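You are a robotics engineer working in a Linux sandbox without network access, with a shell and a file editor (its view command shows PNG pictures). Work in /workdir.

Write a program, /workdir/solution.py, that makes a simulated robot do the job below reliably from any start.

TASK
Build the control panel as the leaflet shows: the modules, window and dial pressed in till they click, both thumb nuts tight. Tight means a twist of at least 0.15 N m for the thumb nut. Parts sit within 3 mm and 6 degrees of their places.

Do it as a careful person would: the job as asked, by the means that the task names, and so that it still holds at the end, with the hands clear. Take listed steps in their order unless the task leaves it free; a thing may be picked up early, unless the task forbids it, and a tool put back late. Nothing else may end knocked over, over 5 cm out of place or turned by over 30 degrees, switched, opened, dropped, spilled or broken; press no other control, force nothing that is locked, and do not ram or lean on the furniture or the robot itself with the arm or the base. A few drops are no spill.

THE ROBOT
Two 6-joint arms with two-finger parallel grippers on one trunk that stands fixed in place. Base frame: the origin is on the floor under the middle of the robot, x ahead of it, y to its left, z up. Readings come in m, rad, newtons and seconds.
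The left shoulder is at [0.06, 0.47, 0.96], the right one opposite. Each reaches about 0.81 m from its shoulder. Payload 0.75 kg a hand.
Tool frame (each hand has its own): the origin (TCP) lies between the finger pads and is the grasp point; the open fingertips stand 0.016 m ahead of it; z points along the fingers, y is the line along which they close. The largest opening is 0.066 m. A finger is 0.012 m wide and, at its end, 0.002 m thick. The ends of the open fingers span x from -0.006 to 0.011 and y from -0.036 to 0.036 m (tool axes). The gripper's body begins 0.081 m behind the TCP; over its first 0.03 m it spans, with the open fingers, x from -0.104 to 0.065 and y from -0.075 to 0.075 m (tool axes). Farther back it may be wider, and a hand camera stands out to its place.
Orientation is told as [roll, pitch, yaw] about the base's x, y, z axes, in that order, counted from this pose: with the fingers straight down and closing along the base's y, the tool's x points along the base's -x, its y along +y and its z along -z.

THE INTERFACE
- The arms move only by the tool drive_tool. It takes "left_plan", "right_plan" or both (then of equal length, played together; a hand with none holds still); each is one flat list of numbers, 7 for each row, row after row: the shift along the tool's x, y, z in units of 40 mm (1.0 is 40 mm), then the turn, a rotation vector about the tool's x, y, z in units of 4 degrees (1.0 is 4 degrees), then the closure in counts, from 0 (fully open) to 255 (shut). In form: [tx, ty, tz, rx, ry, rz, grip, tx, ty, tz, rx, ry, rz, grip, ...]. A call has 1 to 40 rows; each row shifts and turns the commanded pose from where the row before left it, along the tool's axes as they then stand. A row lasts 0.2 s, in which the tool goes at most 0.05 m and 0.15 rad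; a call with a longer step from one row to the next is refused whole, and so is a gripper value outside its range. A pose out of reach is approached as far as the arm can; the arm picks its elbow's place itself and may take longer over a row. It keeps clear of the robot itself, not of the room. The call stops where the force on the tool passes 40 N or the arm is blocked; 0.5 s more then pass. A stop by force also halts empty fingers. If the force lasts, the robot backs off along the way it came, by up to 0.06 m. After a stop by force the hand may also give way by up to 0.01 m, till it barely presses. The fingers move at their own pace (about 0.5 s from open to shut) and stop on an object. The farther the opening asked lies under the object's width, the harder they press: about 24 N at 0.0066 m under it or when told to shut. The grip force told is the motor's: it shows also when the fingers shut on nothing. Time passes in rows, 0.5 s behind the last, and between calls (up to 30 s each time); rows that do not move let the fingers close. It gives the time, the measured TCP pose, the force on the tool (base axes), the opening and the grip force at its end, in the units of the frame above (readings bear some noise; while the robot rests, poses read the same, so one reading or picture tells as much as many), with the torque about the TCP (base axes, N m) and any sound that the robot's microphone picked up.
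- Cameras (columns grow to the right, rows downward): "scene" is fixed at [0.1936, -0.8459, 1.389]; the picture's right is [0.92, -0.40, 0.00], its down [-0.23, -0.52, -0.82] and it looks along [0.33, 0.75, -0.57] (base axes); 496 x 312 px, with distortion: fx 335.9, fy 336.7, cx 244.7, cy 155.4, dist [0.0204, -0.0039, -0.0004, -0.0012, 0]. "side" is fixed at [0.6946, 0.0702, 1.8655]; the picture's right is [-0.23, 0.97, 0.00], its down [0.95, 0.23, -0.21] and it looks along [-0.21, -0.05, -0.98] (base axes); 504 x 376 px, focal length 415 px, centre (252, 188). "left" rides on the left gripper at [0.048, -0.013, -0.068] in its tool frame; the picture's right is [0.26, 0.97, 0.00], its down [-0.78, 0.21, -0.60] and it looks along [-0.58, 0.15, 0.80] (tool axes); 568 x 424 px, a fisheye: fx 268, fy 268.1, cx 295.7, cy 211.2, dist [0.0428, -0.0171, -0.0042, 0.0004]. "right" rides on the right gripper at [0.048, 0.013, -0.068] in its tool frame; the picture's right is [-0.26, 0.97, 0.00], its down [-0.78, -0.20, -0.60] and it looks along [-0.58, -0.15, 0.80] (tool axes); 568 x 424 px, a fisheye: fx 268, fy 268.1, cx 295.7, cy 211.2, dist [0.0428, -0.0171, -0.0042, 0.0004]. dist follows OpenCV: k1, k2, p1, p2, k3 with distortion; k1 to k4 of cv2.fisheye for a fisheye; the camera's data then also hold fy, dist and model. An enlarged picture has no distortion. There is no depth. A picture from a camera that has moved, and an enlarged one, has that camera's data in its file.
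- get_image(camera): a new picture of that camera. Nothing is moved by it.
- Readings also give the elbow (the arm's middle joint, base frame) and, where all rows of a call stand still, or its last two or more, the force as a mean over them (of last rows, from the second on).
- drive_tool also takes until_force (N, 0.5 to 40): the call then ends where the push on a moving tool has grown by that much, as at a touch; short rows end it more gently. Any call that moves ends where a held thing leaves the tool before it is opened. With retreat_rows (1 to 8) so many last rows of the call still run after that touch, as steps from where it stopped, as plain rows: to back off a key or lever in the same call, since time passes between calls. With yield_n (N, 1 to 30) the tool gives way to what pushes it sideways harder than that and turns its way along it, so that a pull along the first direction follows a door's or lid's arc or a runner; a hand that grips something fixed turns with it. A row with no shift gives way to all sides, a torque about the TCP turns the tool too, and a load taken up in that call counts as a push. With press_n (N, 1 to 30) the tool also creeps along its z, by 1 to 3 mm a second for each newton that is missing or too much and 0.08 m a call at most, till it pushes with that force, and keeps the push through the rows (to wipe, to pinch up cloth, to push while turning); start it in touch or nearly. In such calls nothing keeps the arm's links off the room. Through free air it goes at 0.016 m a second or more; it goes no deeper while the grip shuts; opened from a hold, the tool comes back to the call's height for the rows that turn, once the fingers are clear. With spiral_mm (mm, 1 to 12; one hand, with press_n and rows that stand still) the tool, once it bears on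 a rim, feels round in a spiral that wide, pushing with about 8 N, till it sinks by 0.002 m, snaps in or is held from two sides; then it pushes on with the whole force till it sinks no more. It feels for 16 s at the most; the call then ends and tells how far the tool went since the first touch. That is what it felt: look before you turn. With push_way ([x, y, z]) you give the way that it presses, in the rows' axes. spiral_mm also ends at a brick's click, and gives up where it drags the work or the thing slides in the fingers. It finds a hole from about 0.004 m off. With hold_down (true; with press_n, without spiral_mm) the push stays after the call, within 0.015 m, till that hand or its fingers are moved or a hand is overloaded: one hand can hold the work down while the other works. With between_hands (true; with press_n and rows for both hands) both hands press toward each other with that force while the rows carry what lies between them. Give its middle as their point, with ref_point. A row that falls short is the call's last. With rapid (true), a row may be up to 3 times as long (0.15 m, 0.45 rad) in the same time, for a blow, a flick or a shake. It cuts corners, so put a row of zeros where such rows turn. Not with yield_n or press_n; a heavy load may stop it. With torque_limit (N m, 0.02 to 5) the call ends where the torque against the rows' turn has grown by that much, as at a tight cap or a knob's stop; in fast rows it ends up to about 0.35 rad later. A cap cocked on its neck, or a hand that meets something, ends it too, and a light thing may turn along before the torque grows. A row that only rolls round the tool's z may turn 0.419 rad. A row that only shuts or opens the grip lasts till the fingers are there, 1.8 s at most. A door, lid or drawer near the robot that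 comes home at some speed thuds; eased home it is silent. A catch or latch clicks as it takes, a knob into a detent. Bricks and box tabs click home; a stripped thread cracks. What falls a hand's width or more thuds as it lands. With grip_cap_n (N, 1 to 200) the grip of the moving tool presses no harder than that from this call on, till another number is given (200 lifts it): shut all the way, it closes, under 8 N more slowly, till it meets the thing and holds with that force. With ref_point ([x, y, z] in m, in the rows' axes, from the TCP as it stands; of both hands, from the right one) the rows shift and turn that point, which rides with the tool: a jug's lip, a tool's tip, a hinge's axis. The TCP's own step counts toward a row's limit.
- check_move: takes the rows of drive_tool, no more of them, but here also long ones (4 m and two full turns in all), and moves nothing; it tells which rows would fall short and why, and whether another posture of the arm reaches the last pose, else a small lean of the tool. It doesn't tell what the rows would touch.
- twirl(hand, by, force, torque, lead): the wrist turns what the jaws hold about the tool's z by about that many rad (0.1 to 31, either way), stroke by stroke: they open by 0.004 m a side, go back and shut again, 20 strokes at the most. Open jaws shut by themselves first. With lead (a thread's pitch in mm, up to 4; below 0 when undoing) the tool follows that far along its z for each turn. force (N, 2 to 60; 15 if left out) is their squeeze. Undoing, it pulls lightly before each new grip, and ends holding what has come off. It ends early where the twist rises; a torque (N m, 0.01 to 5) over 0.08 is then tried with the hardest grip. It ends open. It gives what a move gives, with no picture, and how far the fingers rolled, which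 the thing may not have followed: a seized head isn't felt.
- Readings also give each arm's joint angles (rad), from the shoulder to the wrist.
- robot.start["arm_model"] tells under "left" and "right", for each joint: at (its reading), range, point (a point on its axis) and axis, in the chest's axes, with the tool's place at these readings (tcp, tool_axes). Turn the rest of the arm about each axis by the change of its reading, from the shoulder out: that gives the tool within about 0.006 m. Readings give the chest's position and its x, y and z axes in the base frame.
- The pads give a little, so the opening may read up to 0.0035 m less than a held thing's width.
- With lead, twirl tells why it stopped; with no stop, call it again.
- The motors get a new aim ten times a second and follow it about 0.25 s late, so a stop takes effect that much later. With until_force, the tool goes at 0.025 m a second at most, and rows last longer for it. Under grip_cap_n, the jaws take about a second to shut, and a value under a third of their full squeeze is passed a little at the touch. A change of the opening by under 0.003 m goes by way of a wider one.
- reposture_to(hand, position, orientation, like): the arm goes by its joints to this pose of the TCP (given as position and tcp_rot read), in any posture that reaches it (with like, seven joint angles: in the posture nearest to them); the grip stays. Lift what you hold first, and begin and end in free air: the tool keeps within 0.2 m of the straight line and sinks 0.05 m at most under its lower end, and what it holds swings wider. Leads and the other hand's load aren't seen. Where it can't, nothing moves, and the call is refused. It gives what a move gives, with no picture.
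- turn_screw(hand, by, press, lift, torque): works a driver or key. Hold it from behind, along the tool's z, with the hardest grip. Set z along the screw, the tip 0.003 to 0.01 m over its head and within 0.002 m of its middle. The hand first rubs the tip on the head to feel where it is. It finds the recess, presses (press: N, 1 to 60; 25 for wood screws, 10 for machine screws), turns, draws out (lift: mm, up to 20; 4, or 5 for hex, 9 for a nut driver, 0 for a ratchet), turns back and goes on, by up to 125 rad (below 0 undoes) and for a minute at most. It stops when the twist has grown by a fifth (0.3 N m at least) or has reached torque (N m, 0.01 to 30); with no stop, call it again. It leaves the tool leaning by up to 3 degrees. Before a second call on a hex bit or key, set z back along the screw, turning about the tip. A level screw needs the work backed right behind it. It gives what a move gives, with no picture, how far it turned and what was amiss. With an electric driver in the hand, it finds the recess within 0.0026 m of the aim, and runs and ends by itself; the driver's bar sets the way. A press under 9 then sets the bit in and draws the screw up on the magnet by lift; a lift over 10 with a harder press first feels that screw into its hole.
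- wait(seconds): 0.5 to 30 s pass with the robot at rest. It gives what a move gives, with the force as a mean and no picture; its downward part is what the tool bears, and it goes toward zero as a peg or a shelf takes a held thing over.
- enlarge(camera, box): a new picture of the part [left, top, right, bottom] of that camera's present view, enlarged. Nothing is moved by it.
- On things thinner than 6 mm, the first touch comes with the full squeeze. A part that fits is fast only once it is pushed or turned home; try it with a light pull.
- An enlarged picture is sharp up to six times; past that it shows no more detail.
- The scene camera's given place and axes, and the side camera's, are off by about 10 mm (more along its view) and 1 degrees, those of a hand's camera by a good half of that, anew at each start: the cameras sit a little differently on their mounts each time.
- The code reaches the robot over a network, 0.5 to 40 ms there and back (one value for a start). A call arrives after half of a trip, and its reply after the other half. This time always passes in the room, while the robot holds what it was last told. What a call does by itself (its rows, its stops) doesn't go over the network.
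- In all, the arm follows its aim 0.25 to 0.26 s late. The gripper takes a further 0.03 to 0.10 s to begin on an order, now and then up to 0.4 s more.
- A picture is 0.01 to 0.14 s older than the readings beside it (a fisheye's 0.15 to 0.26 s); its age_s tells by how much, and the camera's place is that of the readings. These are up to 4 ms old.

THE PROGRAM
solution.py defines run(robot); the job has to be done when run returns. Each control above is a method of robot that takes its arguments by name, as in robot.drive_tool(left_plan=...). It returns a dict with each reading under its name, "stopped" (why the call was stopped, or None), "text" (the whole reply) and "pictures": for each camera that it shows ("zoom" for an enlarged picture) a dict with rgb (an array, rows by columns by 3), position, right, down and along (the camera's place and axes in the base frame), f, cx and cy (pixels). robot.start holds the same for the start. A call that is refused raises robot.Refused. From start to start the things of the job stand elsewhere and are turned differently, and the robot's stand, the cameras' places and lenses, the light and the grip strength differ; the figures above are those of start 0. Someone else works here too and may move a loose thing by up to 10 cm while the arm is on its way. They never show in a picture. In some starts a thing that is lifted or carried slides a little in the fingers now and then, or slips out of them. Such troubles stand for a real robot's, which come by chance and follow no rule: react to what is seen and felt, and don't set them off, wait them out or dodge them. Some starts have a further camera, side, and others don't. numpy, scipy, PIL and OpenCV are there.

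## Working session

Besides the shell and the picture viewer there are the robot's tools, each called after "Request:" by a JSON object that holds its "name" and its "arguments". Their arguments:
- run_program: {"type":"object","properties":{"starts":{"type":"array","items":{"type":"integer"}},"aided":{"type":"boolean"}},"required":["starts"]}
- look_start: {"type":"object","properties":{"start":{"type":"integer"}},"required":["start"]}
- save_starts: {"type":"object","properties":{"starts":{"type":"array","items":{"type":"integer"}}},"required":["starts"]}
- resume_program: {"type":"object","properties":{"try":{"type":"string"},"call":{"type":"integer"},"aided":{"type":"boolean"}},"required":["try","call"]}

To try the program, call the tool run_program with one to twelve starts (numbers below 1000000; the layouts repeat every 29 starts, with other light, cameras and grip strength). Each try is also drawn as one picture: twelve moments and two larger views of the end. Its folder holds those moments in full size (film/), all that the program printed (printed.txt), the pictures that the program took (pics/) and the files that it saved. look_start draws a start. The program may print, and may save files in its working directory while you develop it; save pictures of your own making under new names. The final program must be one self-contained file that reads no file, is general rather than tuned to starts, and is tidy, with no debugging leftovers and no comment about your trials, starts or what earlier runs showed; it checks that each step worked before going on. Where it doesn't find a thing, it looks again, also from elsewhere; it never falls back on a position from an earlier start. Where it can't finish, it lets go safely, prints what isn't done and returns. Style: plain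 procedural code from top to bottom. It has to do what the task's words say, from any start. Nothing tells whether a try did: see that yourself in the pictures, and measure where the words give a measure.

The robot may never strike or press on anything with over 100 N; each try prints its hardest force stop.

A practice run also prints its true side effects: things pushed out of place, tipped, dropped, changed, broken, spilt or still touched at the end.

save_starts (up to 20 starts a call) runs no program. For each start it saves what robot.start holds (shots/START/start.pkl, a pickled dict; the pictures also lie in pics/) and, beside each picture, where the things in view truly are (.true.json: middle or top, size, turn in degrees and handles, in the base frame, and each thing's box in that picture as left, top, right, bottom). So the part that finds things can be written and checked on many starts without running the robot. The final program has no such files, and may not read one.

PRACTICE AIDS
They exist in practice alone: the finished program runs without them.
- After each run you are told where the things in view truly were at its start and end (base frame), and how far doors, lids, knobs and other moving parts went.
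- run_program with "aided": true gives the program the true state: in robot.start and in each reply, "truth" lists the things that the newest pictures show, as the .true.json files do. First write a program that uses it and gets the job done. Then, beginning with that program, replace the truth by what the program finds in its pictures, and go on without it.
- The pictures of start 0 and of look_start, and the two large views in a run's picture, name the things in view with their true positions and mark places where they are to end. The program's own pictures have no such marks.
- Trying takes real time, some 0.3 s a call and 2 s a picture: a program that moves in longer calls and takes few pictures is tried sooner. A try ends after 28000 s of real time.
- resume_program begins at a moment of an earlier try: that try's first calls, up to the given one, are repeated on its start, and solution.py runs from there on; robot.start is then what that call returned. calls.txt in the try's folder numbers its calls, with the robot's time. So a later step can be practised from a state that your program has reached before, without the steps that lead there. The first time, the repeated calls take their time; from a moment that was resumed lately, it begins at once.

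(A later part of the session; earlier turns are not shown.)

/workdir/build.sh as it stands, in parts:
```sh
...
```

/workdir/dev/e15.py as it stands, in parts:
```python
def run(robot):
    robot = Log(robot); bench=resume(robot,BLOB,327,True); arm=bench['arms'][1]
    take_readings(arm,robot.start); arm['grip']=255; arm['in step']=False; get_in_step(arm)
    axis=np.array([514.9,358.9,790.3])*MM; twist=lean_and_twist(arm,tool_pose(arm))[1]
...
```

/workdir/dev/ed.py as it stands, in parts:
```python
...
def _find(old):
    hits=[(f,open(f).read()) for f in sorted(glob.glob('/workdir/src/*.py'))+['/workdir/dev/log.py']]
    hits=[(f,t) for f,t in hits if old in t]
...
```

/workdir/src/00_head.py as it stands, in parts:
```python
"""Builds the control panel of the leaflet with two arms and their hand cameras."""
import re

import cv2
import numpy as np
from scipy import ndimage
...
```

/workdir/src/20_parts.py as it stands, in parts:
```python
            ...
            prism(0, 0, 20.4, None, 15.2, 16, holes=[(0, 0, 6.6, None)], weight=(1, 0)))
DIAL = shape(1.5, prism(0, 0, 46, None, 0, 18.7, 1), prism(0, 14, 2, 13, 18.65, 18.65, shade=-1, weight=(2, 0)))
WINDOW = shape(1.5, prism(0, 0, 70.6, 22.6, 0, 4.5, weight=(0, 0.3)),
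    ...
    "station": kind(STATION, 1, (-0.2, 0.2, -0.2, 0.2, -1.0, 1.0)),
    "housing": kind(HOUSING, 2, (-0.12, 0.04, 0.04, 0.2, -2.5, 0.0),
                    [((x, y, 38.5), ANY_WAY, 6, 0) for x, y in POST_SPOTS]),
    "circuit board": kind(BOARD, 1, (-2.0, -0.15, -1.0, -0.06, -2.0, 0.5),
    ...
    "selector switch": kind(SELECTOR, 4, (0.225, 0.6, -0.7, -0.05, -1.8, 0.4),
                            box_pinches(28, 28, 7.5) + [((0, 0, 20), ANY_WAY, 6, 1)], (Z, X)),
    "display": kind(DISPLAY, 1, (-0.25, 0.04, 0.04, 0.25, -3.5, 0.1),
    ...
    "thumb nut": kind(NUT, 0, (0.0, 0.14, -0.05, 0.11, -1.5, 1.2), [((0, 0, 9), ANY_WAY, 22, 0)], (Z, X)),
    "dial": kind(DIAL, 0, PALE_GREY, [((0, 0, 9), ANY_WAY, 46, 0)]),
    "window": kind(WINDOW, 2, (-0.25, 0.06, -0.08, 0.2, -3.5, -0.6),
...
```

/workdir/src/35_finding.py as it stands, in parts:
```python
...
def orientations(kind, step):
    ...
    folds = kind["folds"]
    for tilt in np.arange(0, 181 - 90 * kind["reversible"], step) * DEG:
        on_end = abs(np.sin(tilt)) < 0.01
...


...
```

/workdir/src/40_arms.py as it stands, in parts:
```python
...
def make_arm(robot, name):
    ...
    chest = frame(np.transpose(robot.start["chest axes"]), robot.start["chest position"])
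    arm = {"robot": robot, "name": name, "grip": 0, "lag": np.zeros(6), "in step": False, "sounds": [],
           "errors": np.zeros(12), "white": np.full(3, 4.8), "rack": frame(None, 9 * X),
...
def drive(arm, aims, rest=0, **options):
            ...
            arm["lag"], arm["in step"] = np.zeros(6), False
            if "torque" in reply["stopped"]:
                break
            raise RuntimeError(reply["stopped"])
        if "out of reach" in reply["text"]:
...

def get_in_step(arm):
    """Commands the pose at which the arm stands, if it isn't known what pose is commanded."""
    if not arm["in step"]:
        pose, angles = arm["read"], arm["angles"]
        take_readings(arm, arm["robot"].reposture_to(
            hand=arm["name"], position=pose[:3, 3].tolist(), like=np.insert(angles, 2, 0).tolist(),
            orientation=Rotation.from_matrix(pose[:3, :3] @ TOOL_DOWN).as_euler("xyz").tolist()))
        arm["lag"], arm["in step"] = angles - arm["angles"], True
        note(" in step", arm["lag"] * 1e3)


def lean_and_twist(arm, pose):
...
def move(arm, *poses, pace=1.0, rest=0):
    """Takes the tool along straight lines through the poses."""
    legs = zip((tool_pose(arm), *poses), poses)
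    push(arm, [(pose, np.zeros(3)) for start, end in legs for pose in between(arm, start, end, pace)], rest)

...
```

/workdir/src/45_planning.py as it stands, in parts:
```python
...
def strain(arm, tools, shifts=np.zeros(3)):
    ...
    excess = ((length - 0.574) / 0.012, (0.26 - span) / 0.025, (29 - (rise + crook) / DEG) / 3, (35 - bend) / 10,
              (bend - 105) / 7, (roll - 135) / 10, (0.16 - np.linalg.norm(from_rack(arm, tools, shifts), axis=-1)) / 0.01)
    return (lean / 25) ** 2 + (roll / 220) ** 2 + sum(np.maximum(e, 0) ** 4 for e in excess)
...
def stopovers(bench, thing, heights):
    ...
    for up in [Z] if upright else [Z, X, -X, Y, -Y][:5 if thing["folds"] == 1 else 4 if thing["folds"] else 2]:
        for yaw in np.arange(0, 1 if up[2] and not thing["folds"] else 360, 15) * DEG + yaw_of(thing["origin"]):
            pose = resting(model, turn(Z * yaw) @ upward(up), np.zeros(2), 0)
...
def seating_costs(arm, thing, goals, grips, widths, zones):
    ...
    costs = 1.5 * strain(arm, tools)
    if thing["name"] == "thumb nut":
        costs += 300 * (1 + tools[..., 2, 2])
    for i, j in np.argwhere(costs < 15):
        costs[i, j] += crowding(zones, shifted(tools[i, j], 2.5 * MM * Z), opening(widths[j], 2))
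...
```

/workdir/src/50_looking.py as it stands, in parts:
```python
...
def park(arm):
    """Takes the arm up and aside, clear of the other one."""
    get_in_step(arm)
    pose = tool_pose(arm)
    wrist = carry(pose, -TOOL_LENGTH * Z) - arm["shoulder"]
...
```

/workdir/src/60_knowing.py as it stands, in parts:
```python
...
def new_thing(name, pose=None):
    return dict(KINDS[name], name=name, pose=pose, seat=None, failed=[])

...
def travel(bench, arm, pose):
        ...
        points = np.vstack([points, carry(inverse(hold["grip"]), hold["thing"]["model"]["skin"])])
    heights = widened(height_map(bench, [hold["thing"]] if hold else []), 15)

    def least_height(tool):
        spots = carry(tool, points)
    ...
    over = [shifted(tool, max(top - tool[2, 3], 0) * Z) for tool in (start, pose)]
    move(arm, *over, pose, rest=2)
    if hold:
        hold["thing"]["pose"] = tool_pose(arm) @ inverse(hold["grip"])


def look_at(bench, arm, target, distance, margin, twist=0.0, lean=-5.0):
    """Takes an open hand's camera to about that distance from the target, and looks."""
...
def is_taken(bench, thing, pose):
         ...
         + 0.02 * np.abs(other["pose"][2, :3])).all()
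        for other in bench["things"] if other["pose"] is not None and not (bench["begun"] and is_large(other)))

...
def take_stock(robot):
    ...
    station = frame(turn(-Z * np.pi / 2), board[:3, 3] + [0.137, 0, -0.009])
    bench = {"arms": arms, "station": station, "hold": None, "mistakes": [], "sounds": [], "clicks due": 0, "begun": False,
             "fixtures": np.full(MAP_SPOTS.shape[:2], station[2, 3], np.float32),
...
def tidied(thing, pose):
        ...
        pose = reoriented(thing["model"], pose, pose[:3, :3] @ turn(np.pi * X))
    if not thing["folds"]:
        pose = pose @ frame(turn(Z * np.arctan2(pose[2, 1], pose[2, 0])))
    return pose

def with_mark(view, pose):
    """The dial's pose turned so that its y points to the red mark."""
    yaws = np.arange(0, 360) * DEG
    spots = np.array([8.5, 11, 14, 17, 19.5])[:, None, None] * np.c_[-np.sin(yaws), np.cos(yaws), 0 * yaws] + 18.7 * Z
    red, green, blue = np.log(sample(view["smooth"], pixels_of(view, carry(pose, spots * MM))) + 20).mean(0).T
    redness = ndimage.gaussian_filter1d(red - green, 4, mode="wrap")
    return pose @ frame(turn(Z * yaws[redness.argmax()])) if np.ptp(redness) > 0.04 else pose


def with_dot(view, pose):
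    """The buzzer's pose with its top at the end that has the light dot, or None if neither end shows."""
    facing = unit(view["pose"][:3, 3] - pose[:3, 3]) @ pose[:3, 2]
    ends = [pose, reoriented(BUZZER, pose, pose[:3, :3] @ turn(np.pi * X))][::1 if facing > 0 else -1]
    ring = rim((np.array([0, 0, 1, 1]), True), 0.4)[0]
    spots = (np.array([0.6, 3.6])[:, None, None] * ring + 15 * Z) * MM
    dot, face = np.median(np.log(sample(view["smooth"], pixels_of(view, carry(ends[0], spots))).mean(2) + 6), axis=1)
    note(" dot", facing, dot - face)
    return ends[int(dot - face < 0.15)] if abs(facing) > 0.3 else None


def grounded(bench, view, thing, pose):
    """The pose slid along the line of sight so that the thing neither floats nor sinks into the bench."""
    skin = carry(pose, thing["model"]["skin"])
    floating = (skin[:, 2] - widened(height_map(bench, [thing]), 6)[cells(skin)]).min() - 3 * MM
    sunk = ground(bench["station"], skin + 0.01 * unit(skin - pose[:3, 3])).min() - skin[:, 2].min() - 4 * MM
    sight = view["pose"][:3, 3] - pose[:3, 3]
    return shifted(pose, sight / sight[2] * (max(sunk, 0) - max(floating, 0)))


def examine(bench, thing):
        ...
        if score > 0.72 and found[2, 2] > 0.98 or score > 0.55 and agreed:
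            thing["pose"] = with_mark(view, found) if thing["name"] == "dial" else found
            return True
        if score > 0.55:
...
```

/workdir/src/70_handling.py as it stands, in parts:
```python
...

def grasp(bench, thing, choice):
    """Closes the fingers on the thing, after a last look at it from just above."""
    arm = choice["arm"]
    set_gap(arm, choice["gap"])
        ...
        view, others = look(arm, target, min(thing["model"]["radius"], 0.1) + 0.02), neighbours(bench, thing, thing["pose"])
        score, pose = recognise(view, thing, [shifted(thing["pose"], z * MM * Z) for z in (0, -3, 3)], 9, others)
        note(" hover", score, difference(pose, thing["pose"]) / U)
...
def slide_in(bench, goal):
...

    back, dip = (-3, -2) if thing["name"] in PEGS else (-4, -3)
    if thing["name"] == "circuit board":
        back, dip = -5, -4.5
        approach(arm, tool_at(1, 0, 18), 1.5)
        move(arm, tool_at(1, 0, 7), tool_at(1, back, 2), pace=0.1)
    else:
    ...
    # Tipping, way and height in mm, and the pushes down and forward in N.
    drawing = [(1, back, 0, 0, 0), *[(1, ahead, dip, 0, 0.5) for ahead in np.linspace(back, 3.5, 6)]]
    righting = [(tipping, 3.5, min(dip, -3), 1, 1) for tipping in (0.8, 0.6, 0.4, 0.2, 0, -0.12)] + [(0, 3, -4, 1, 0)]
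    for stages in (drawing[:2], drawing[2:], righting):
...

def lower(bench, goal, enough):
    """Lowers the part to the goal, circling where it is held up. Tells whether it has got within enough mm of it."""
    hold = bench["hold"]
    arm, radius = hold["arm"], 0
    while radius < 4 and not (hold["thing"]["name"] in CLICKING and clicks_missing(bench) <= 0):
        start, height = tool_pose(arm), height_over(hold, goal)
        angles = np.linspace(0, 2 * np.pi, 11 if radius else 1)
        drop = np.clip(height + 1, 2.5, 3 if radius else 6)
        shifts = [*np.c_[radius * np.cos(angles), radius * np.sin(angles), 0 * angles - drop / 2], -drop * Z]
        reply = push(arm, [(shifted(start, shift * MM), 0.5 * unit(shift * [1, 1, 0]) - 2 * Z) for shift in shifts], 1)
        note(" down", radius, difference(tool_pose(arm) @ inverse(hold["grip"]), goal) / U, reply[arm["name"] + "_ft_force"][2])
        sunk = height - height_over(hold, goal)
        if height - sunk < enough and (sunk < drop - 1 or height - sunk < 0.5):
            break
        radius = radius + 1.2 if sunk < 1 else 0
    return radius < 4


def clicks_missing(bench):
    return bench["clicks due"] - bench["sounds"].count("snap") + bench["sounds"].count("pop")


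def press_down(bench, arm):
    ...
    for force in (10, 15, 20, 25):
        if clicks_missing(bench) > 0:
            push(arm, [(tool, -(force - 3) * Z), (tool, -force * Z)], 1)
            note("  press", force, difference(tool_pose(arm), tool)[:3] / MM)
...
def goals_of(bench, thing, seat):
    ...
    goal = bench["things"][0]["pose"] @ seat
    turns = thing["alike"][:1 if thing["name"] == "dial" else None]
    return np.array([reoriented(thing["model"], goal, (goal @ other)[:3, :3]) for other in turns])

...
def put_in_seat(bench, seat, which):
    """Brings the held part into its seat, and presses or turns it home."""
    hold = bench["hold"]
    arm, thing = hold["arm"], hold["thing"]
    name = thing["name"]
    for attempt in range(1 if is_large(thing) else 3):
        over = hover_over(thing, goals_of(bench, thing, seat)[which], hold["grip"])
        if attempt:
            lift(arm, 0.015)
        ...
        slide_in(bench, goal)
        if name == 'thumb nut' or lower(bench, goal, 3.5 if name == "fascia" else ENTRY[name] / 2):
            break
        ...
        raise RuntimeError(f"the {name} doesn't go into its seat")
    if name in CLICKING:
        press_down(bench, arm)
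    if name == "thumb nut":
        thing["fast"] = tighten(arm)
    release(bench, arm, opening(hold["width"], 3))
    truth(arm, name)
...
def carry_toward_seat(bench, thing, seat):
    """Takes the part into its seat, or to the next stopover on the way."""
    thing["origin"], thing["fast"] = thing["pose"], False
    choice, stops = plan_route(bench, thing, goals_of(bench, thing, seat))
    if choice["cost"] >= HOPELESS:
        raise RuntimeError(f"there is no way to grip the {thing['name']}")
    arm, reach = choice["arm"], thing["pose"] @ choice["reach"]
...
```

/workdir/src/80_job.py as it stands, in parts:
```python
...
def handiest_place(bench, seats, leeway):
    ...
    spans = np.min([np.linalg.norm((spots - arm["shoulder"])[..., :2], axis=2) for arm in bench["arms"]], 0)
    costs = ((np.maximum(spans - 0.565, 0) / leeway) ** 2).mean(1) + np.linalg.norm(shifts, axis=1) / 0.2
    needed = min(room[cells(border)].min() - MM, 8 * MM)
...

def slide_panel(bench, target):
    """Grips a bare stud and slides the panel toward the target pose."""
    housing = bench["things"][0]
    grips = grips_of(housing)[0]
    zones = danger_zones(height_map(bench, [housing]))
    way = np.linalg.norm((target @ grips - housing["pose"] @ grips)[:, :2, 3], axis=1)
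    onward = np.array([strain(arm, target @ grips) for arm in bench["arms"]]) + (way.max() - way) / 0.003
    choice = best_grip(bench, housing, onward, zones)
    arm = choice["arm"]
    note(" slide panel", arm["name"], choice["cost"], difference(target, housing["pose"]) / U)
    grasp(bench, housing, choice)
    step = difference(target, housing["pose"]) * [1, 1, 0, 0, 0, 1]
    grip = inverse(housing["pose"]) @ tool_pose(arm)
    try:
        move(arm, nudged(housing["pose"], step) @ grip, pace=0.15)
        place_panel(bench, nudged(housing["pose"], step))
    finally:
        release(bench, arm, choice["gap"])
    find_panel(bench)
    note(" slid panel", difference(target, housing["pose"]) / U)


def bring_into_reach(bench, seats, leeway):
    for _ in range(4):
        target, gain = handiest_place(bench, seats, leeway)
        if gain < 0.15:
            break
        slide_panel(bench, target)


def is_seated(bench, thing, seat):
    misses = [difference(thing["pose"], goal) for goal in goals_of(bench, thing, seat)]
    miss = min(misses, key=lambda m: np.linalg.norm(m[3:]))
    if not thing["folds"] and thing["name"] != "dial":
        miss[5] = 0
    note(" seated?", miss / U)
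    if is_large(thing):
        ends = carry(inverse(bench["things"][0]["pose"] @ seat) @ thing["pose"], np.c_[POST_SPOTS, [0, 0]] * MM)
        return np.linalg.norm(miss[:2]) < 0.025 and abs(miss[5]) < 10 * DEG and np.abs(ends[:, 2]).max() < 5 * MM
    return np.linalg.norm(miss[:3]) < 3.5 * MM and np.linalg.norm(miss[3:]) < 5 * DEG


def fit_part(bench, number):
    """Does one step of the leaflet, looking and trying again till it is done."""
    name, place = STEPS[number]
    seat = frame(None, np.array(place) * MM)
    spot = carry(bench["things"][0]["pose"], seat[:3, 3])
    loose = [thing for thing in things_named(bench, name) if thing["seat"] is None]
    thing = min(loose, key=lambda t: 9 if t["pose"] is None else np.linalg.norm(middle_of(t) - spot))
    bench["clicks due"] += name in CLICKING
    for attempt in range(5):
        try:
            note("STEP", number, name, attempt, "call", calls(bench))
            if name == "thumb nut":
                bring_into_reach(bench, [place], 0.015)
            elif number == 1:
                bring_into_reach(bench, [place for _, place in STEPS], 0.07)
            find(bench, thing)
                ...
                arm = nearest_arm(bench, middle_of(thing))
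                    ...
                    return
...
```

```bash
cd /workdir
cat dev/ed.py; cd dev; python3 - <<'E'
from ed import *
# parts
sub('''DIAL = shape(1.5, prism(0, 0, 46, None, 0, 18.7, 1), prism(0, 14, 2, 13, 18.65, 18.65, shade=-1, weight=(2, 0)))''','''DIAL = shape(1.5, prism(0, 0, 46, None, 0, 18.7, 1))''')
sub('''    "dial": kind(DIAL, 0, PALE_GREY, [((0, 0, 9), ANY_WAY, 46, 0)]),''','''    "dial": dict(kind(DIAL, 0, PALE_GREY, [((0, 0, 9), ANY_WAY, 46, 0)]), alike=np.eye(4)[None]),''')
sub('''box_pinches(28, 28, 7.5) + [((0, 0, 20), ANY_WAY, 6, 1)], (Z, X)),''','''box_pinches(28, 28, 7.5) + [((0, 0, z), ANY_WAY, 6, z / 10 - 1) for z in (20, 29)], (Z, X)),''')
sub('''        for yaw in np.arange(0, 1 if up[2] and not thing["folds"] else 360, 15)''','''        for yaw in np.arange(0, 1 if up[2] and len(thing["alike"]) >= 24 else 360, 15)''')
sub('''    for tilt in np.arange(0, 181 - 90 * kind["reversible"], step) * DEG:''','''    for tilt in np.arange(0, 91 if kind["reversible"] or len(kind["ups"]) == 1 else 181, step) * DEG:''')
fn('with_mark','')
fn('recognise','''def with_mark(view, pose):
    """The dial's pose turned so that its y points to the red mark."""
    yaws = np.arange(0, 360) * DEG
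    spots = np.array([8.5, 11, 14, 17, 19.5])[:, None, None] * np.c_[-np.sin(yaws), np.cos(yaws), 0 * yaws] + 18.7 * Z
    red, green, blue = np.log(sample(view["smooth"], pixels_of(view, carry(pose, spots * MM))) + 20).mean(0).T
    redness = ndimage.gaussian_filter1d(red - green, 4, mode="wrap")
    note(" mark", np.ptp(redness), redness.argmax())
    return pose @ frame(turn(Z * yaws[redness.argmax()])) if np.ptp(redness) > 0.04 else pose


def recognise(view, kind, guesses, shift, others=()):
    """The best of the guesses, each free to be shift mm off; the first is the one expected.

    Gives how convincing it is, and its pose.
    """
    model = kind["model"]
    scale = view["f"] / np.linalg.norm(carry(guesses[0], model["middle"]) - view["pose"][:3, 3])
    shrink = int(np.clip(min(model["radius"], 0.025) * scale / 18, 2, 8))
    slid = [slide(view, model, guess, shift * MM * scale, shrink, others) for guess in guesses]
    starts = [(slid[0][1], 0.7, 0.02)] + [(pose, 8, 0) for _, pose in sorted(slid, key=lambda s: -s[0] - likeliness(s[1]))[:10]]
    results = []
    for pose, angle, favour in starts:
        found = fit(view, model, pose, spread(4, angle), others, 3 * shrink + 4)
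        found = fit(view, model, found["pose"], spread(2, 4), others, 8)
        score = found["share"] * min(1.0, 0.5 + 2.5 * colour_share(view, kind, found["pose"]))
        results.append((score + favour + likeliness(found["pose"]), score, found["pose"]))
    _, score, pose = max(results, key=lambda r: r[0])
    return score, with_mark(view, pose) if model is DIAL else pose
''')
sub('''            thing["pose"] = with_mark(view, found) if thing["name"] == "dial" else found
''','''            thing["pose"] = found
''')
sub('''    if not thing["folds"]:
        pose = pose @ frame(turn(Z * np.arctan2(pose[2, 1], pose[2, 0])))''','''    if len(thing["alike"]) >= 24:
        pose = pose @ frame(turn(Z * np.arctan2(pose[2, 1], pose[2, 0])))''')
sub('''    turns = thing["alike"][:1 if thing["name"] == "dial" else None]
    return np.array([reoriented(thing["model"], goal, (goal @ other)[:3, :3]) for other in turns])''','''    return np.array([reoriented(thing["model"], goal, (goal @ other)[:3, :3]) for other in thing["alike"]])''')
# arms
sub('''            if "torque" in reply["stopped"]:
                break
''','')
fn('get_in_step','''def get_in_step(arm):
    """Commands the pose at which the arm stands, if it isn't known what pose is commanded."""
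    pose, angles = arm["read"], arm["angles"]
    if not arm["in step"]:
        with suppress(arm["robot"].Refused):
            take_readings(arm, arm["robot"].reposture_to(
                hand=arm["name"], position=pose[:3, 3].tolist(), like=np.insert(angles, 2, 0).tolist(),
                orientation=Rotation.from_matrix(pose[:3, :3] @ TOOL_DOWN).as_euler("xyz").tolist()))
            arm["lag"], arm["in step"] = angles - arm["angles"], True
        note(" in step", arm["in step"], arm["lag"] * 1e3)
''')
sub('''import re

''','''import re
from contextlib import suppress

''')
sub('''    """Takes the tool along straight lines through the poses."""
''','''    """Takes the tool along straight lines through the poses."""
    get_in_step(arm)
''')
sub('''    """Takes the arm up and aside, clear of the other one."""
    get_in_step(arm)
''','''    """Takes the arm up and aside, clear of the other one."""
''')
sub('''              (bend - 105) / 7, (roll - 135) / 10, (0.16 - np.linalg.norm(from_rack(arm, tools, shifts), axis=-1)) / 0.01)''','''              (bend - 105) / 7, (roll - 135) / 10, np.minimum(0.19 - wrist[..., 0], -0.02 - wrist[..., 2]) / 0.015,
              (0.16 - np.linalg.norm(from_rack(arm, tools, shifts), axis=-1)) / 0.01)''')
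sub('''    move(arm, *over, pose, rest=2)
    if hold:''','''    move(arm, *over, pose, rest=2)
    if np.linalg.norm(difference(pose, tool_pose(arm))[:3]) > 8 * MM:
        note(" astray", difference(pose, tool_pose(arm)) / U)
        arm["in step"] = False
        move(arm, pose, rest=2)
    if hold:''')
sub('''    heights = widened(height_map(bench, [hold["thing"]] if hold else []), 15)
''','''    heights = widened(height_map(bench, [hold["thing"]] if hold else []), 15)
    heights = np.maximum(heights, bench["station"][2, 3] + 0.022)
''')
sub('''and not (bench["begun"] and is_large(other)))''','''and not (thing["handled"] and is_large(other)))''')
sub('''pose=pose, seat=None, failed=[])''','''pose=pose, seat=None, handled=False, failed=[])''')
sub('''"sounds": [], "clicks due": 0, "begun": False,''','''"sounds": [],''')
# handling
sub('''    back, dip = (-3, -2) if thing["name"] in PEGS else (-4, -3)
    if thing["name"] == "circuit board":
        back, dip = -5, -4.5
        approach(arm, tool_at(1, 0, 18), 1.5)
        move(arm, tool_at(1, 0, 7), tool_at(1, back, 2), pace=0.1)''','''    back, beyond, dip = (-3, 2.5, -2) if thing["name"] in PEGS else (-4, 3.5, -3)
    if thing["name"] == "circuit board":
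        back, beyond, dip = -6.5, 3.5, -4.5
        approach(arm, tool_at(1, 0, 18), 1.5)
        move(arm, tool_at(1, 0, 7), tool_at(1, back, 5), pace=0.1)''')
sub('''np.linspace(back, 3.5, 6)]]
    righting = [(tipping, 3.5, min(dip, -3), 1, 1) for tipping in (0.8, 0.6, 0.4, 0.2, 0, -0.12)] + [(0, 3, -4, 1, 0)]''','''np.linspace(back, beyond, 6)]]
    righting = [(tipping, beyond, min(dip, -3), 1, beyond / 3.5) for tipping in (0.8, 0.6, 0.4, 0.2, 0, -0.12)]
    righting.append((0, beyond - 0.5, -4, 1, 0))''')
fn('lower','''def lower(bench, goal, enough):
    """Lowers the part to the goal, circling where it is held up. Tells whether it has got within enough mm of it."""
    hold = bench["hold"]
    arm, radius = hold["arm"], 0
    start = tool_pose(arm)
    while radius < 4 and not (hold["thing"]["name"] in CLICKING and not clicks_missing(bench)):
        start[2, 3], height = tool_pose(arm)[2, 3], height_over(hold, goal)
        angles = np.linspace(0, 2 * np.pi, 11 if radius else 1)
        drop = np.clip(height + 1, 2.5, 3 if radius else 6)
        shifts = [*np.c_[radius * np.cos(angles), radius * np.sin(angles), 0 * angles - drop / 2], -drop * Z]
        reply = push(arm, [(shifted(start, shift * MM), 0.5 * unit(shift * [1, 1, 0]) - 2 * Z) for shift in shifts], 1)
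        note(" down", radius, difference(tool_pose(arm) @ inverse(hold["grip"]), goal) / U, reply[arm["name"] + "_ft_force"][2])
        sunk = height - height_over(hold, goal)
        if height - sunk < enough and (sunk < drop - 1 or height - sunk < 0.5):
            break
        if radius and sunk > 1:
            start[:2, 3] = tool_pose(arm)[:2, 3]
        radius = radius + 1.2 if sunk < 1 else 0
    return radius < 4
''')
fn('clicks_missing','''def clicks_missing(bench):
    """How many parts have yet to click: a part snaps as it goes home, and pops if it comes out again."""
    return max(0, len(bench["sounds"]) - 2 * bench["sounds"].count("snap"))
''')
sub('''        if clicks_missing(bench) > 0:
            push''','''        if clicks_missing(bench):
            push''')
fn('tighten','''def press_again(bench, thing):
    """Grips a part that is in its seat, presses it down and lets it go."""
    zones = danger_zones(height_map(bench, [thing]))
    choice = best_grip(bench, thing, np.tile(grips_of(thing)[2], (2, 1)), zones)
    note(" press again", thing["name"], choice["cost"])
    if choice["cost"] < 15:
        grasp(bench, thing, choice)
        press_down(bench, choice["arm"])
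        release(bench, choice["arm"], opening(choice["width"], 3))
''')
sub('''    name = thing["name"]
    for attempt in range(1 if is_large(thing) else 3):''','''    name = thing["name"]
    if name in CLICKING and not clicks_missing(bench):
        bench["sounds"][:] = ["due"]
    for attempt in range(1 if is_large(thing) else 3):''')
sub('''        if name == 'thumb nut' or lower(bench, goal, 3.5 if name == "fascia" else ENTRY[name] / 2):''','''        if lower(bench, goal, {"fascia": 3.5, "thumb nut": 9}.get(name, ENTRY[name] / 2)):''')
sub('''    if name in CLICKING:
        press_down(bench, arm)
    if name == "thumb nut":
        thing["fast"] = tighten(arm)
''','''    if name in CLICKING or name == "light ring":
        press_down(bench, arm)
''')
sub('''"""Brings the held part into its seat, and presses or turns it home."""''','''"""Brings the held part into its seat, and presses it home."""''')
sub('''    thing["origin"], thing["fast"] = thing["pose"], False
''','''    thing["origin"] = thing["pose"]
''')
sub('''    grasp(bench, thing, choice)
    hold = bench["hold"] = dict(choice, thing=thing, stops=stops)''','''    grasp(bench, thing, choice)
    thing["handled"] = True
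    hold = bench["hold"] = dict(choice, thing=thing, stops=stops)''')
sub('''    if thing["name"] == "thumb nut":
        costs += 300 * (1 + tools[..., 2, 2])
''','')
sub('''    if choice["cost"] >= HOPELESS:
        raise RuntimeError(f"there is no way''','''    if choice["cost"] >= 80:
        raise RuntimeError(f"there is no way''')
E
cat > ../src/75_nuts.py <<'E'


# ---------------------------------------------------------------- the thumb nuts

STROKE = 2.75
UPRIGHT_SPAN = 0.565
TIGHT = 0.18


def on_axis(arm, axis, twist, spot):
    """The tool's pose with a spot of its own at that point of the nut's axis, and as upright as the reach allows."""
    outward = (axis - arm["shoulder"]) * [1, 1, 0]
    lean = np.cross(-Z, unit(outward)) * max(0, np.linalg.norm(outward) - UPRIGHT_SPAN - 3 * MM) / TOOL_LENGTH
    pose = posed(arm, axis, lean, twist)
    return shifted(pose, axis - carry(pose, spot))


def grip_nut(bench, arm, nut):
    """Looks where the nut is now, and shuts the fingers on it. Gives the point of its axis between the pads."""
    view = look(arm, middle_of(nut), 0.035)
    score, pose = recognise(view, nut, [frame(None, nut["pose"][:3, 3] + z * MM * Z) for z in (0, -3, 3)], 9)
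    note(" nut", score, pose[:3, 3] / MM)
    show(view, NUT, pose, (), score)
    if score < 0.5:
        raise RuntimeError("the thumb nut can't be made out on its stud")
    place_panel(bench, shifted(bench["things"][0]["pose"], (pose[:3, 3] - nut["pose"][:3, 3]) * [1, 1, 0]))
    nut["pose"], axis = pose, carry(pose, 8 * MM * Z)
    approach(arm, on_axis(arm, axis, STROKE, PAD - MM * X), 1.2)
    set_gap(arm, 0)
    drive(arm, [], 3)
    if abs(arm["gap"] - 21 * MM) > 3 * MM:
        raise RuntimeError("the fingers missed the thumb nut")
    return axis


def count_high(torques):
    """How many of the torques exceed the wrist's friction, which most of them show, by a tight nut's twist."""
    return np.sum(np.array(torques) > min(np.median(torques), 0.16) + TIGHT)


def turn_nut(arm, axis, torques):
    """One stroke of the wrist, pressing down so that the panel stays put. Adds the torques that it reads."""
    spot = carry(inverse(tool_pose(arm)), axis) * X + PAD * Z
    axis, twist, rows = carry(tool_pose(arm), spot), STROKE, 3
    while twist > -STROKE:
        twists = np.maximum(twist - 0.265 * np.arange(1, rows + 1), -STROKE)
        reply = push(arm, [(on_axis(arm, axis, twist, spot), -10 * Z) for twist in twists], rapid=True)
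        torques.append(reply[arm["name"] + "_torque"][2])
        twist, height = twists[-1], carry(tool_pose(arm), spot)[2]
        note("  turn", twist, (carry(tool_pose(arm), spot) - axis) / MM, torques[-1], arm["gap"] / MM)
        if count_high(torques[-12:] + torques[:-12]) >= 3:
            break
        slipping = twist < 1.5 and height < axis[2] - 1.5 * MM
        axis[2], rows = height, 1 if slipping or count_high(torques) else rows
    return twist


def screw_down(bench, nut):
    """Runs the nut down its stud stroke by stroke, till the wrist has felt the twist of a tight nut three times."""
    arm = min(bench["arms"], key=lambda arm: np.linalg.norm(middle_of(nut) - arm["shoulder"]))
    gap, torques = opening(22 * MM, 7), []
    set_gap(arm, gap)
    travel(bench, arm, on_axis(arm, middle_of(nut) + 0.025 * Z, STROKE, PAD))
    try:
        for _ in range(12):
            axis = grip_nut(bench, arm, nut)
            twist = turn_nut(arm, axis, torques)
            if count_high(torques) >= 3:
                return
            relax(arm)
            set_gap(arm, gap)
            drive(arm, [], 2)
            twists = np.linspace(twist, STROKE, 16)
            push(arm, [(on_axis(arm, axis + 3 * MM * Z, twist, PAD), np.zeros(3)) for twist in twists], 2, rapid=True)
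        raise RuntimeError("the thumb nut doesn't get tight")
    finally:
        release(bench, arm, gap)
E
python3 - <<'E'
import sys; sys.path.insert(0,'/workdir/dev')
from ed import *
sub('count_high(torques[-12:] + torques[:-12])','count_high(torques)')
sub('np.maximum(spans - 0.565, 0)','np.maximum(spans - UPRIGHT_SPAN, 0)')
fn('slide_panel','''def slide_panel(bench, target):
    """Grips a bare stud, or a nut that isn't tight yet, and slides the panel toward the target pose."""
    housing, loose = bench["things"][0], []
    housing["pinches"] = []
    for x, y in POST_SPOTS:
        stud = carry(housing["pose"], np.array([x, y, 42]) * MM)
        nuts = [nut for nut in things_named(bench, "thumb nut")
                if nut["pose"] is not None and np.linalg.norm(middle_of(nut) - stud) < 0.012]
        if not nuts or nuts[0]["seat"] is None:
            housing["pinches"].append(((x, y, 45), ANY_WAY, 22, 0) if nuts else ((x, y, 38.5), ANY_WAY, 6, 0))
            loose += nuts
    grips = grips_of(housing)[0]
    way = np.linalg.norm((target @ grips - housing["pose"] @ grips)[:, :2, 3], axis=1)
    onward = np.array([strain(arm, target @ grips) for arm in bench["arms"]]) + (way.max() - way) / 0.003
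    choice = best_grip(bench, housing, onward, danger_zones(height_map(bench, [housing, *loose])))
    if choice["cost"] >= 80:
        raise RuntimeError("the panel's studs are out of reach")
    arm = choice["arm"]
    note(" slide panel", arm["name"], choice["cost"], difference(target, housing["pose"]) / U)
    grasp(bench, housing, choice)
    start = housing["pose"]
    end = nudged(start, difference(target, start) * [1, 1, 0, 0, 0, 1])
    try:
        move(arm, end @ inverse(start) @ tool_pose(arm), pace=0.15)
        place_panel(bench, end)
    finally:
        release(bench, arm, choice["gap"])
    find_panel(bench)
    for nut in loose:
        nut["pose"] = housing["pose"] @ inverse(start) @ nut["pose"]
    note(" slid panel", difference(target, housing["pose"]) / U)
''')
sub('''    "housing": kind(HOUSING, 2, (-0.12, 0.04, 0.04, 0.2, -2.5, 0.0),
                    [((x, y, 38.5), ANY_WAY, 6, 0) for x, y in POST_SPOTS]),''','''    "housing": kind(HOUSING, 2, (-0.12, 0.04, 0.04, 0.2, -2.5, 0.0)),''')
fn('is_seated','''def is_seated(bench, thing, seat):
    """Whether the part, which has just been looked at, is in its seat; a nut may still be up its stud."""
    if np.linalg.norm(difference(thing["pose"], bench["things"][0]["pose"] @ seat)[:3]) > 0.03:
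        return False
    if is_large(thing):
        off = inverse(bench["things"][0]["pose"] @ seat) @ thing["pose"]
        note(" seated?", difference(off, np.eye(4)) / U)
        return abs(yaw_of(off)) < 10 * DEG and np.abs(carry(off, thing["model"]["corners"][::2])[:, 2]).max() < 5 * MM
    view = look(nearest_arm(bench, middle_of(thing)), middle_of(thing), 0.14)
    if not sight_panel(bench, view):
        find_panel(bench)
    goal = min(goals_of(bench, thing, seat), key=lambda goal: np.linalg.norm(difference(thing["pose"], goal)[3:]))
    if thing["name"] == "thumb nut":
        goal = shifted(goal, np.clip(thing["pose"][2, 3] - goal[2, 3], 0, 6 * MM) * Z)
    sight, miss = unit(middle_of(thing) - view["pose"][:3, 3]), middle_of(thing) - carry(goal, thing["model"]["middle"])
    angles = np.abs(difference(thing["pose"], goal)[3:]) / DEG
    note(" seated?", miss / MM, angles)
    return (np.linalg.norm(miss - 0.55 * (miss @ sight) * sight) < 3 * MM and np.hypot(*angles[:2]) < 8
            and (angles[2] < 4.5 or len(thing["alike"]) >= 24))


def press_home(bench, part):
    """Presses the clicking parts again while a click is missing, those nearest to this part first."""
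    others = [thing for thing in bench["things"] if thing["seat"] is not None and "pop" in bench["sounds"]]
    for thing in [part] + sorted(others, key=lambda thing: np.linalg.norm(middle_of(thing) - middle_of(part))):
        if thing["name"] in CLICKING and clicks_missing(bench):
            press_again(bench, thing)


def is_done(bench, thing, seat):
    """Looks for the part, and if it is in its seat, makes it fast. Tells whether that has come about."""
    name = thing["name"]
    if bench["sounds"][:1] == ["due"] and not clicks_missing(bench) and name != "dial":
        return True
    find(bench, thing)
    if not is_seated(bench, thing, seat):
        return False
    if name == "thumb nut":
        screw_down(bench, thing)
    elif not is_large(thing):
        press_home(bench, thing)
    return bench["sounds"] != ["due"]
''')
fn('fit_part','''def fit_part(bench, number):
    """Does one step of the leaflet, looking and trying again till it is done."""
    name, place = STEPS[number]
    seat = frame(None, np.array(place) * MM)
    spot = carry(bench["things"][0]["pose"], seat[:3, 3])
    loose = [thing for thing in things_named(bench, name) if thing["seat"] is None]
    thing = min(loose, key=lambda t: 9 if t["pose"] is None else np.linalg.norm(middle_of(t) - spot))
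    bench["sounds"].clear()
    for attempt in range(8):
        try:
            note("STEP", number, name, attempt, "call", calls(bench))
            if name == "thumb nut":
                bring_into_reach(bench, [place], 0.015)
            elif number == 1:
                bring_into_reach(bench, [place for _, place in STEPS], 0.07)
            if is_done(bench, thing, seat):
                thing["seat"] = seat
                place_panel(bench, panel_top(bench)["pose"] @ inverse(panel_top(bench)["seat"]))
                note("DONE", name, bench["sounds"])
                return
            carry_toward_seat(bench, thing, seat)
        except RuntimeError as trouble:
            note("TROUBLE", str(trouble)[:150])
            with suppress(RuntimeError):
                let_go(bench)
                if "panel" in str(trouble):
                    find_panel(bench)
    raise LookupError(f"the {name} doesn't get into its seat")
''')
sub('''    bench["begun"] = True
''','')
sub('''robot.last["time"] > 1300''','''robot.last["time"] > 1900''')
E
cd ..; sh build.sh
```

```text
import glob,re,sys
def _find(old):
    hits=[(f,open(f).read()) for f in sorted(glob.glob('/workdir/src/*.py'))+['/workdir/dev/log.py']]
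    hits=[(f,t) for f,t in hits if old in t]
    assert len(hits)==1 and hits[0][1].count(old)==1,('matches',[(f,t.count(old)) for f,t in hits],old[:80])
    return hits[0]
def sub(old,new):
    f,t=_find(old); open(f,'w').write(t.replace(old,new))
def fn(name,new):
    "replace top-level function"
    f,t=_find('\ndef %s('%name); a=t.index('\ndef %s('%name)+1
    m=re.search(r'\n\n\n(?=\S)|\Z',t[a:]); e=a+m.start()
    new=new.strip('\n')
    open(f,'w').write((t[:a]+new+(t[e:] or '\n')) if new else t[:a].rstrip('\n')+(t[e:] or '\n'))
```

Request:
{"name": "run_program", "arguments": {"starts": [0,3,6,12,13,7], "aided": true}}

```text
start 0: the program ran to its end; ended at 2504 s after 1656 calls; force stops 0; side effects: none; picture: runs/027_start0/film.png
truly, at the start (base frame, m): panel housing middle [0.563, -0.037, 0.771], turned -90.0 degrees; circuit board middle [0.428, -0.032, 0.767], turned -90.0 degrees; grey push button middle [0.626, 0.17, 0.764], turned -28.0 degrees; grey push button middle [0.544, 0.382, 0.764], turned 131.0 degrees; grey push button middle [0.455, 0.277, 0.764], turned 24.0 degrees; grey push button middle [0.357, -0.049, 0.764], turned 39.0 degrees; green push button middle [0.662, 0.247, 0.764], turned -108.0 degrees; red push button middle [0.516, 0.326, 0.764], turned -27.0 degrees; light ring middle [0.507, 0.437, 0.745], turned -107.0 degrees; fascia middle [0.529, -0.285, 0.764], turned 0.0 degrees; display module middle [0.373, 0.17, 0.758], turned -44.0 degrees; selector switch middle [0.516, 0.201, 0.767], turned -139.0 degrees; relay middle [0.59, 0.329, 0.757], turned -56.0 degrees; relay middle [0.645, 0.345, 0.757], turned 70.0 degrees; coding plug middle [0.554, 0.434, 0.749], turned -11.0 degrees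; buzzer middle [0.41, 0.406, 0.756], turned 9.0 degrees
truly, at the end (base frame, m): panel housing middle [0.491, -0.29, 0.771], turned -92.0 degrees; circuit board middle [0.491, -0.29, 0.766], turned -92.0 degrees; grey push button middle [0.464, -0.348, 0.774], turned 59.0 degrees; grey push button middle [0.544, 0.382, 0.764], turned 131.0 degrees; grey push button middle [0.455, 0.277, 0.764], turned 24.0 degrees; grey push button middle [0.419, -0.07, 0.756], turned -126.0 degrees; green push button middle [0.463, -0.382, 0.774], turned 144.0 degrees; red push button middle [0.509, -0.39, 0.774], turned -123.0 degrees; light ring middle [0.494, -0.204, 0.78], turned 128.0 degrees; fascia middle [0.491, -0.289, 0.775], turned -92.0 degrees; display module middle [0.51, -0.322, 0.768], turned -92.0 degrees; selector switch middle [0.494, -0.204, 0.781], turned 162.0 degrees; relay middle [0.469, -0.167, 0.767], turned -93.0 degrees; relay middle [0.645, 0.345, 0.757], turned 70.0 degrees; buzzer middle [0.464, -0.234, 0.766], turned 132.0 degrees; display window middle [0.535, -0.489, 0.754], turned 154.0 degrees

start 3: the program ran to its end; ended at 1592 s after 1171 calls; force stops 1, the hardest at 42 N; side effects: none; picture: runs/027_start3/film.png
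truly, at the start (base frame, m): panel housing middle [0.527, 0.202, 0.771], turned -90.0 degrees; circuit board middle [0.392, 0.206, 0.767], turned -90.0 degrees; grey push button middle [0.313, 0.589, 0.764], turned -159.0 degrees; grey push button middle [0.306, 0.548, 0.764], turned -28.0 degrees; grey push button middle [0.31, 0.372, 0.764], turned 176.0 degrees; grey push button middle [0.55, 0.624, 0.764], turned -59.0 degrees; green push button middle [0.606, 0.376, 0.764], turned -121.0 degrees; red push button middle [0.334, 0.509, 0.764], turned -179.0 degrees; light ring middle [0.575, 0.539, 0.754], turned -87.0 degrees; fascia middle [0.494, -0.046, 0.764], turned 0.0 degrees; display module middle [0.429, 0.621, 0.758], turned 82.0 degrees; selector switch middle [0.398, 0.525, 0.767], turned 101.0 degrees; relay middle [0.617, 0.201, 0.757], turned 49.0 degrees; relay middle [0.545, 0.435, 0.757], turned -136.0 degrees; coding plug middle [0.454, 0.402, 0.757], turned 165.0 degrees; buzzer middle [0.311, 0.416, 0.756], turned 149.0 degrees
truly, at the end (base frame, m): panel housing middle [0.514, 0.235, 0.771], turned -97.0 degrees; circuit board middle [0.514, 0.235, 0.766], turned -97.0 degrees; grey push button middle [0.313, 0.589, 0.764], turned -159.0 degrees; grey push button middle [0.489, 0.234, 0.774], turned -136.0 degrees; grey push button middle [0.491, 0.262, 0.774], turned 98.0 degrees; grey push button middle [0.482, 0.178, 0.774], turned -91.0 degrees; green push button middle [0.478, 0.144, 0.774], turned -175.0 degrees; red push button middle [0.524, 0.133, 0.774], turned 71.0 degrees; light ring middle [0.524, 0.319, 0.776], turned -21.0 degrees; fascia middle [0.514, 0.235, 0.775], turned -97.0 degrees; display module middle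 [0.53, 0.201, 0.768], turned -97.0 degrees; selector switch middle [0.523, 0.319, 0.777], turned 83.0 degrees; relay middle [0.555, 0.353, 0.767], turned -98.0 degrees; coding plug middle [0.472, 0.115, 0.767], turned 84.0 degrees; buzzer middle [0.491, 0.292, 0.766], turned -146.0 degrees; display window middle [0.53, 0.201, 0.784], turned -97.0 degrees

start 6: the program ran to its end; ended at 1979 s after 1246 calls; force stops 2, the hardest at 47 N; side effects: none; picture: runs/027_start6/film.png
truly, at the start (base frame, m): panel housing middle [0.498, -0.048, 0.771], turned -91.0 degrees; circuit board middle [0.363, -0.04, 0.767], turned -91.0 degrees; grey push button middle [0.394, 0.168, 0.764], turned 55.0 degrees; grey push button middle [0.293, 0.217, 0.764], turned -4.0 degrees; grey push button middle [0.358, 0.24, 0.764], turned 148.0 degrees; grey push button middle [0.518, 0.255, 0.764], turned -64.0 degrees; green push button middle [0.499, 0.166, 0.764], turned 119.0 degrees; red push button middle [0.367, 0.271, 0.764], turned -85.0 degrees; light ring middle [0.562, 0.311, 0.754], turned 27.0 degrees; fascia middle [0.421, -0.313, 0.76], turned -1.0 degrees; display module middle [0.364, 0.316, 0.758], turned 6.0 degrees; selector switch middle [0.476, 0.373, 0.767], turned 96.0 degrees; relay middle [0.404, 0.398, 0.757], turned -32.0 degrees; relay middle [0.598, 0.123, 0.757], turned -172.0 degrees; coding plug middle [0.294, 0.361, 0.757], turned -22.0 degrees; buzzer middle [0.369, 0.382, 0.756], turned -101.0 degrees
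truly, at the end (base frame, m): panel housing middle [0.47, -0.069, 0.771], turned -99.0 degrees; circuit board middle [0.471, -0.069, 0.766], turned -99.0 degrees; grey push button middle [0.45, -0.041, 0.774], turned -21.0 degrees; grey push button middle [0.441, -0.096, 0.774], turned 172.0 degrees; grey push button middle [0.445, -0.069, 0.774], turned 42.0 degrees; grey push button middle [0.361, -0.035, 0.764], turned 162.0 degrees; green push button middle [0.431, -0.157, 0.774], turned 69.0 degrees; red push button middle [0.476, -0.171, 0.774], turned -128.0 degrees; light ring middle [0.484, 0.015, 0.776], turned 16.0 degrees; fascia middle [0.47, -0.068, 0.775], turned -99.0 degrees; display module middle [0.485, -0.104, 0.768], turned -99.0 degrees; selector switch middle [0.484, 0.015, 0.777], turned -9.0 degrees; relay middle [0.463, 0.056, 0.767], turned -101.0 degrees; relay middle [0.517, 0.047, 0.767], turned -100.0 degrees; coding plug middle [0.423, -0.187, 0.767], turned -97.0 degrees; buzzer middle [0.45, -0.011, 0.766], turned -44.0 degrees

start 12: the program ran to its end; ended at 1941 s after 1203 calls; force stops 9, the hardest at 44 N; side effects: panel window on the floor; picture: runs/027_start12/film.png
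truly, at the start (base frame, m): panel housing middle [0.537, -0.176, 0.771], turned -86.0 degrees; circuit board middle [0.402, -0.18, 0.767], turned -86.0 degrees; grey push button middle [0.333, -0.213, 0.764], turned -37.0 degrees; grey push button middle [0.338, 0.107, 0.764], turned -14.0 degrees; grey push button middle [0.317, 0.006, 0.764], turned -122.0 degrees; grey push button middle [0.562, 0.202, 0.764], turned 89.0 degrees; green push button middle [0.446, 0.137, 0.764], turned -133.0 degrees; red push button middle [0.568, 0.158, 0.764], turned -77.0 degrees; light ring middle [0.469, 0.262, 0.754], turned 32.0 degrees; fascia middle [0.658, -0.573, 0.758], turned 101.0 degrees; display module middle [0.592, 0.061, 0.758], turned 107.0 degrees; selector switch middle [0.406, 0.218, 0.767], turned -163.0 degrees; relay middle [0.323, 0.06, 0.757], turned 5.0 degrees; relay middle [0.523, 0.149, 0.757], turned 139.0 degrees; coding plug middle [0.483, 0.167, 0.757], turned 75.0 degrees; buzzer middle [0.326, -0.076, 0.756], turned 6.0 degrees
truly, at the end (base frame, m): panel housing middle [0.452, -0.629, 0.779], turned -153.0 degrees; circuit board middle [0.452, -0.63, 0.774], turned -153.0 degrees; grey push button middle [0.462, -0.595, 0.777], turned -163.0 degrees; grey push button middle [0.412, -0.621, 0.777], turned -95.0 degrees; grey push button middle [0.437, -0.608, 0.777], turned 62.0 degrees; grey push button middle [0.387, -0.634, 0.777], turned 80.0 degrees; green push button middle [0.357, -0.649, 0.777], turned 129.0 degrees; red push button middle [0.373, -0.693, 0.784], turned -169.0 degrees; light ring middle [0.527, -0.589, 0.783], turned -54.0 degrees; fascia middle [0.452, -0.628, 0.783], turned -153.0 degrees; display module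 middle [0.433, -0.662, 0.778], turned -152.0 degrees; selector switch middle [0.527, -0.589, 0.784], turned 118.0 degrees; relay middle [0.548, -0.55, 0.77], turned -153.0 degrees; relay middle [0.523, 0.149, 0.757], turned 139.0 degrees; coding plug middle [0.329, -0.662, 0.77], turned 26.0 degrees; buzzer middle [0.487, -0.579, 0.769], turned -8.0 degrees

start 13: the program ran to its end; ended at 2426 s after 1588 calls; force stops 0; side effects: none; picture: runs/027_start13/film.png
truly, at the start (base frame, m): panel housing middle [0.507, -0.106, 0.771], turned -89.0 degrees; circuit board middle [0.372, -0.102, 0.767], turned -89.0 degrees; grey push button middle [0.405, 0.162, 0.764], turned 79.0 degrees; grey push button middle [0.33, 0.315, 0.764], turned 174.0 degrees; grey push button middle [0.462, 0.387, 0.755], turned 25.0 degrees; grey push button middle [0.325, 0.283, 0.764], turned 75.0 degrees; green push button middle [0.291, 0.115, 0.764], turned 76.0 degrees; red push button middle [0.586, 0.028, 0.764], turned -105.0 degrees; light ring middle [0.531, 0.26, 0.754], turned -22.0 degrees; fascia middle [0.475, -0.354, 0.764], turned 1.0 degrees; display module middle [0.423, 0.319, 0.758], turned 7.0 degrees; selector switch middle [0.409, 0.216, 0.767], turned -135.0 degrees; relay middle [0.593, 0.172, 0.757], turned -48.0 degrees; relay middle [0.309, 0.167, 0.757], turned -119.0 degrees; coding plug middle [0.582, 0.305, 0.757], turned -64.0 degrees; buzzer middle [0.592, 0.122, 0.756], turned 48.0 degrees
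truly, at the end (base frame, m): panel housing middle [0.475, -0.078, 0.771], turned -81.0 degrees; circuit board middle [0.474, -0.078, 0.766], turned -81.0 degrees; grey push button middle [0.446, -0.058, 0.774], turned 36.0 degrees; grey push button middle [0.373, -0.097, 0.764], turned 87.0 degrees; grey push button middle [0.462, 0.387, 0.755], turned 25.0 degrees; grey push button middle [0.455, -0.113, 0.774], turned 133.0 degrees; green push button middle [0.465, -0.175, 0.774], turned 33.0 degrees; red push button middle [0.512, -0.173, 0.774], turned 101.0 degrees; light ring middle [0.46, 0.006, 0.776], turned -151.0 degrees; fascia middle [0.475, -0.078, 0.775], turned -81.0 degrees; display module middle [0.499, -0.106, 0.768], turned -80.0 degrees; selector switch middle [0.46, 0.005, 0.777], turned -81.0 degrees; relay middle [0.481, 0.047, 0.768], turned 99.0 degrees; relay middle [0.428, 0.038, 0.768], turned 99.0 degrees; coding plug middle [0.467, -0.205, 0.767], turned -81.0 degrees; buzzer middle [0.437, -0.03, 0.766], turned -111.0 degrees

start 7: the program ran to its end; ended at 1755 s after 1203 calls; force stops 0; side effects: none; picture: runs/027_start7/film.png
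truly, at the start (base frame, m): panel housing middle [0.541, -0.021, 0.771], turned -88.0 degrees; circuit board middle [0.406, -0.021, 0.767], turned -88.0 degrees; grey push button middle [0.627, 0.084, 0.764], turned -5.0 degrees; grey push button middle [0.501, 0.161, 0.764], turned -111.0 degrees; grey push button middle [0.542, 0.251, 0.764], turned -116.0 degrees; grey push button middle [0.353, 0.199, 0.764], turned -160.0 degrees; green push button middle [0.392, 0.15, 0.764], turned -98.0 degrees; red push button middle [0.483, 0.42, 0.764], turned -137.0 degrees; light ring middle [0.334, 0.294, 0.754], turned 94.0 degrees; fascia middle [0.514, -0.27, 0.764], turned 2.0 degrees; display module middle [0.442, 0.438, 0.756], turned 87.0 degrees; selector switch middle [0.627, 0.267, 0.767], turned -172.0 degrees; relay middle [0.376, 0.349, 0.757], turned 83.0 degrees; relay middle [0.453, 0.182, 0.757], turned 21.0 degrees; coding plug middle [0.629, 0.053, 0.757], turned 134.0 degrees; buzzer middle [0.56, 0.346, 0.756], turned -14.0 degrees
truly, at the end (base frame, m): panel housing middle [0.498, -0.024, 0.771], turned -87.0 degrees; circuit board middle [0.498, -0.023, 0.766], turned -87.0 degrees; grey push button middle [0.377, -0.069, 0.756], turned -179.0 degrees; grey push button middle [0.474, -0.057, 0.774], turned 102.0 degrees; grey push button middle [0.346, -0.032, 0.756], turned -19.0 degrees; grey push button middle [0.381, -0.043, 0.764], turned 37.0 degrees; green push button middle [0.477, -0.118, 0.774], turned -38.0 degrees; red push button middle [0.524, -0.122, 0.774], turned 172.0 degrees; light ring middle [0.493, 0.062, 0.776], turned -171.0 degrees; fascia middle [0.497, -0.024, 0.775], turned -87.0 degrees; display module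 middle [0.519, -0.054, 0.768], turned -87.0 degrees; selector switch middle [0.493, 0.062, 0.777], turned -177.0 degrees; relay middle [0.465, 0.098, 0.767], turned 93.0 degrees; relay middle [0.519, 0.1, 0.768], turned 93.0 degrees; coding plug middle [0.629, 0.053, 0.757], turned 134.0 degrees; buzzer middle [0.466, 0.03, 0.766], turned 88.0 degrees
```

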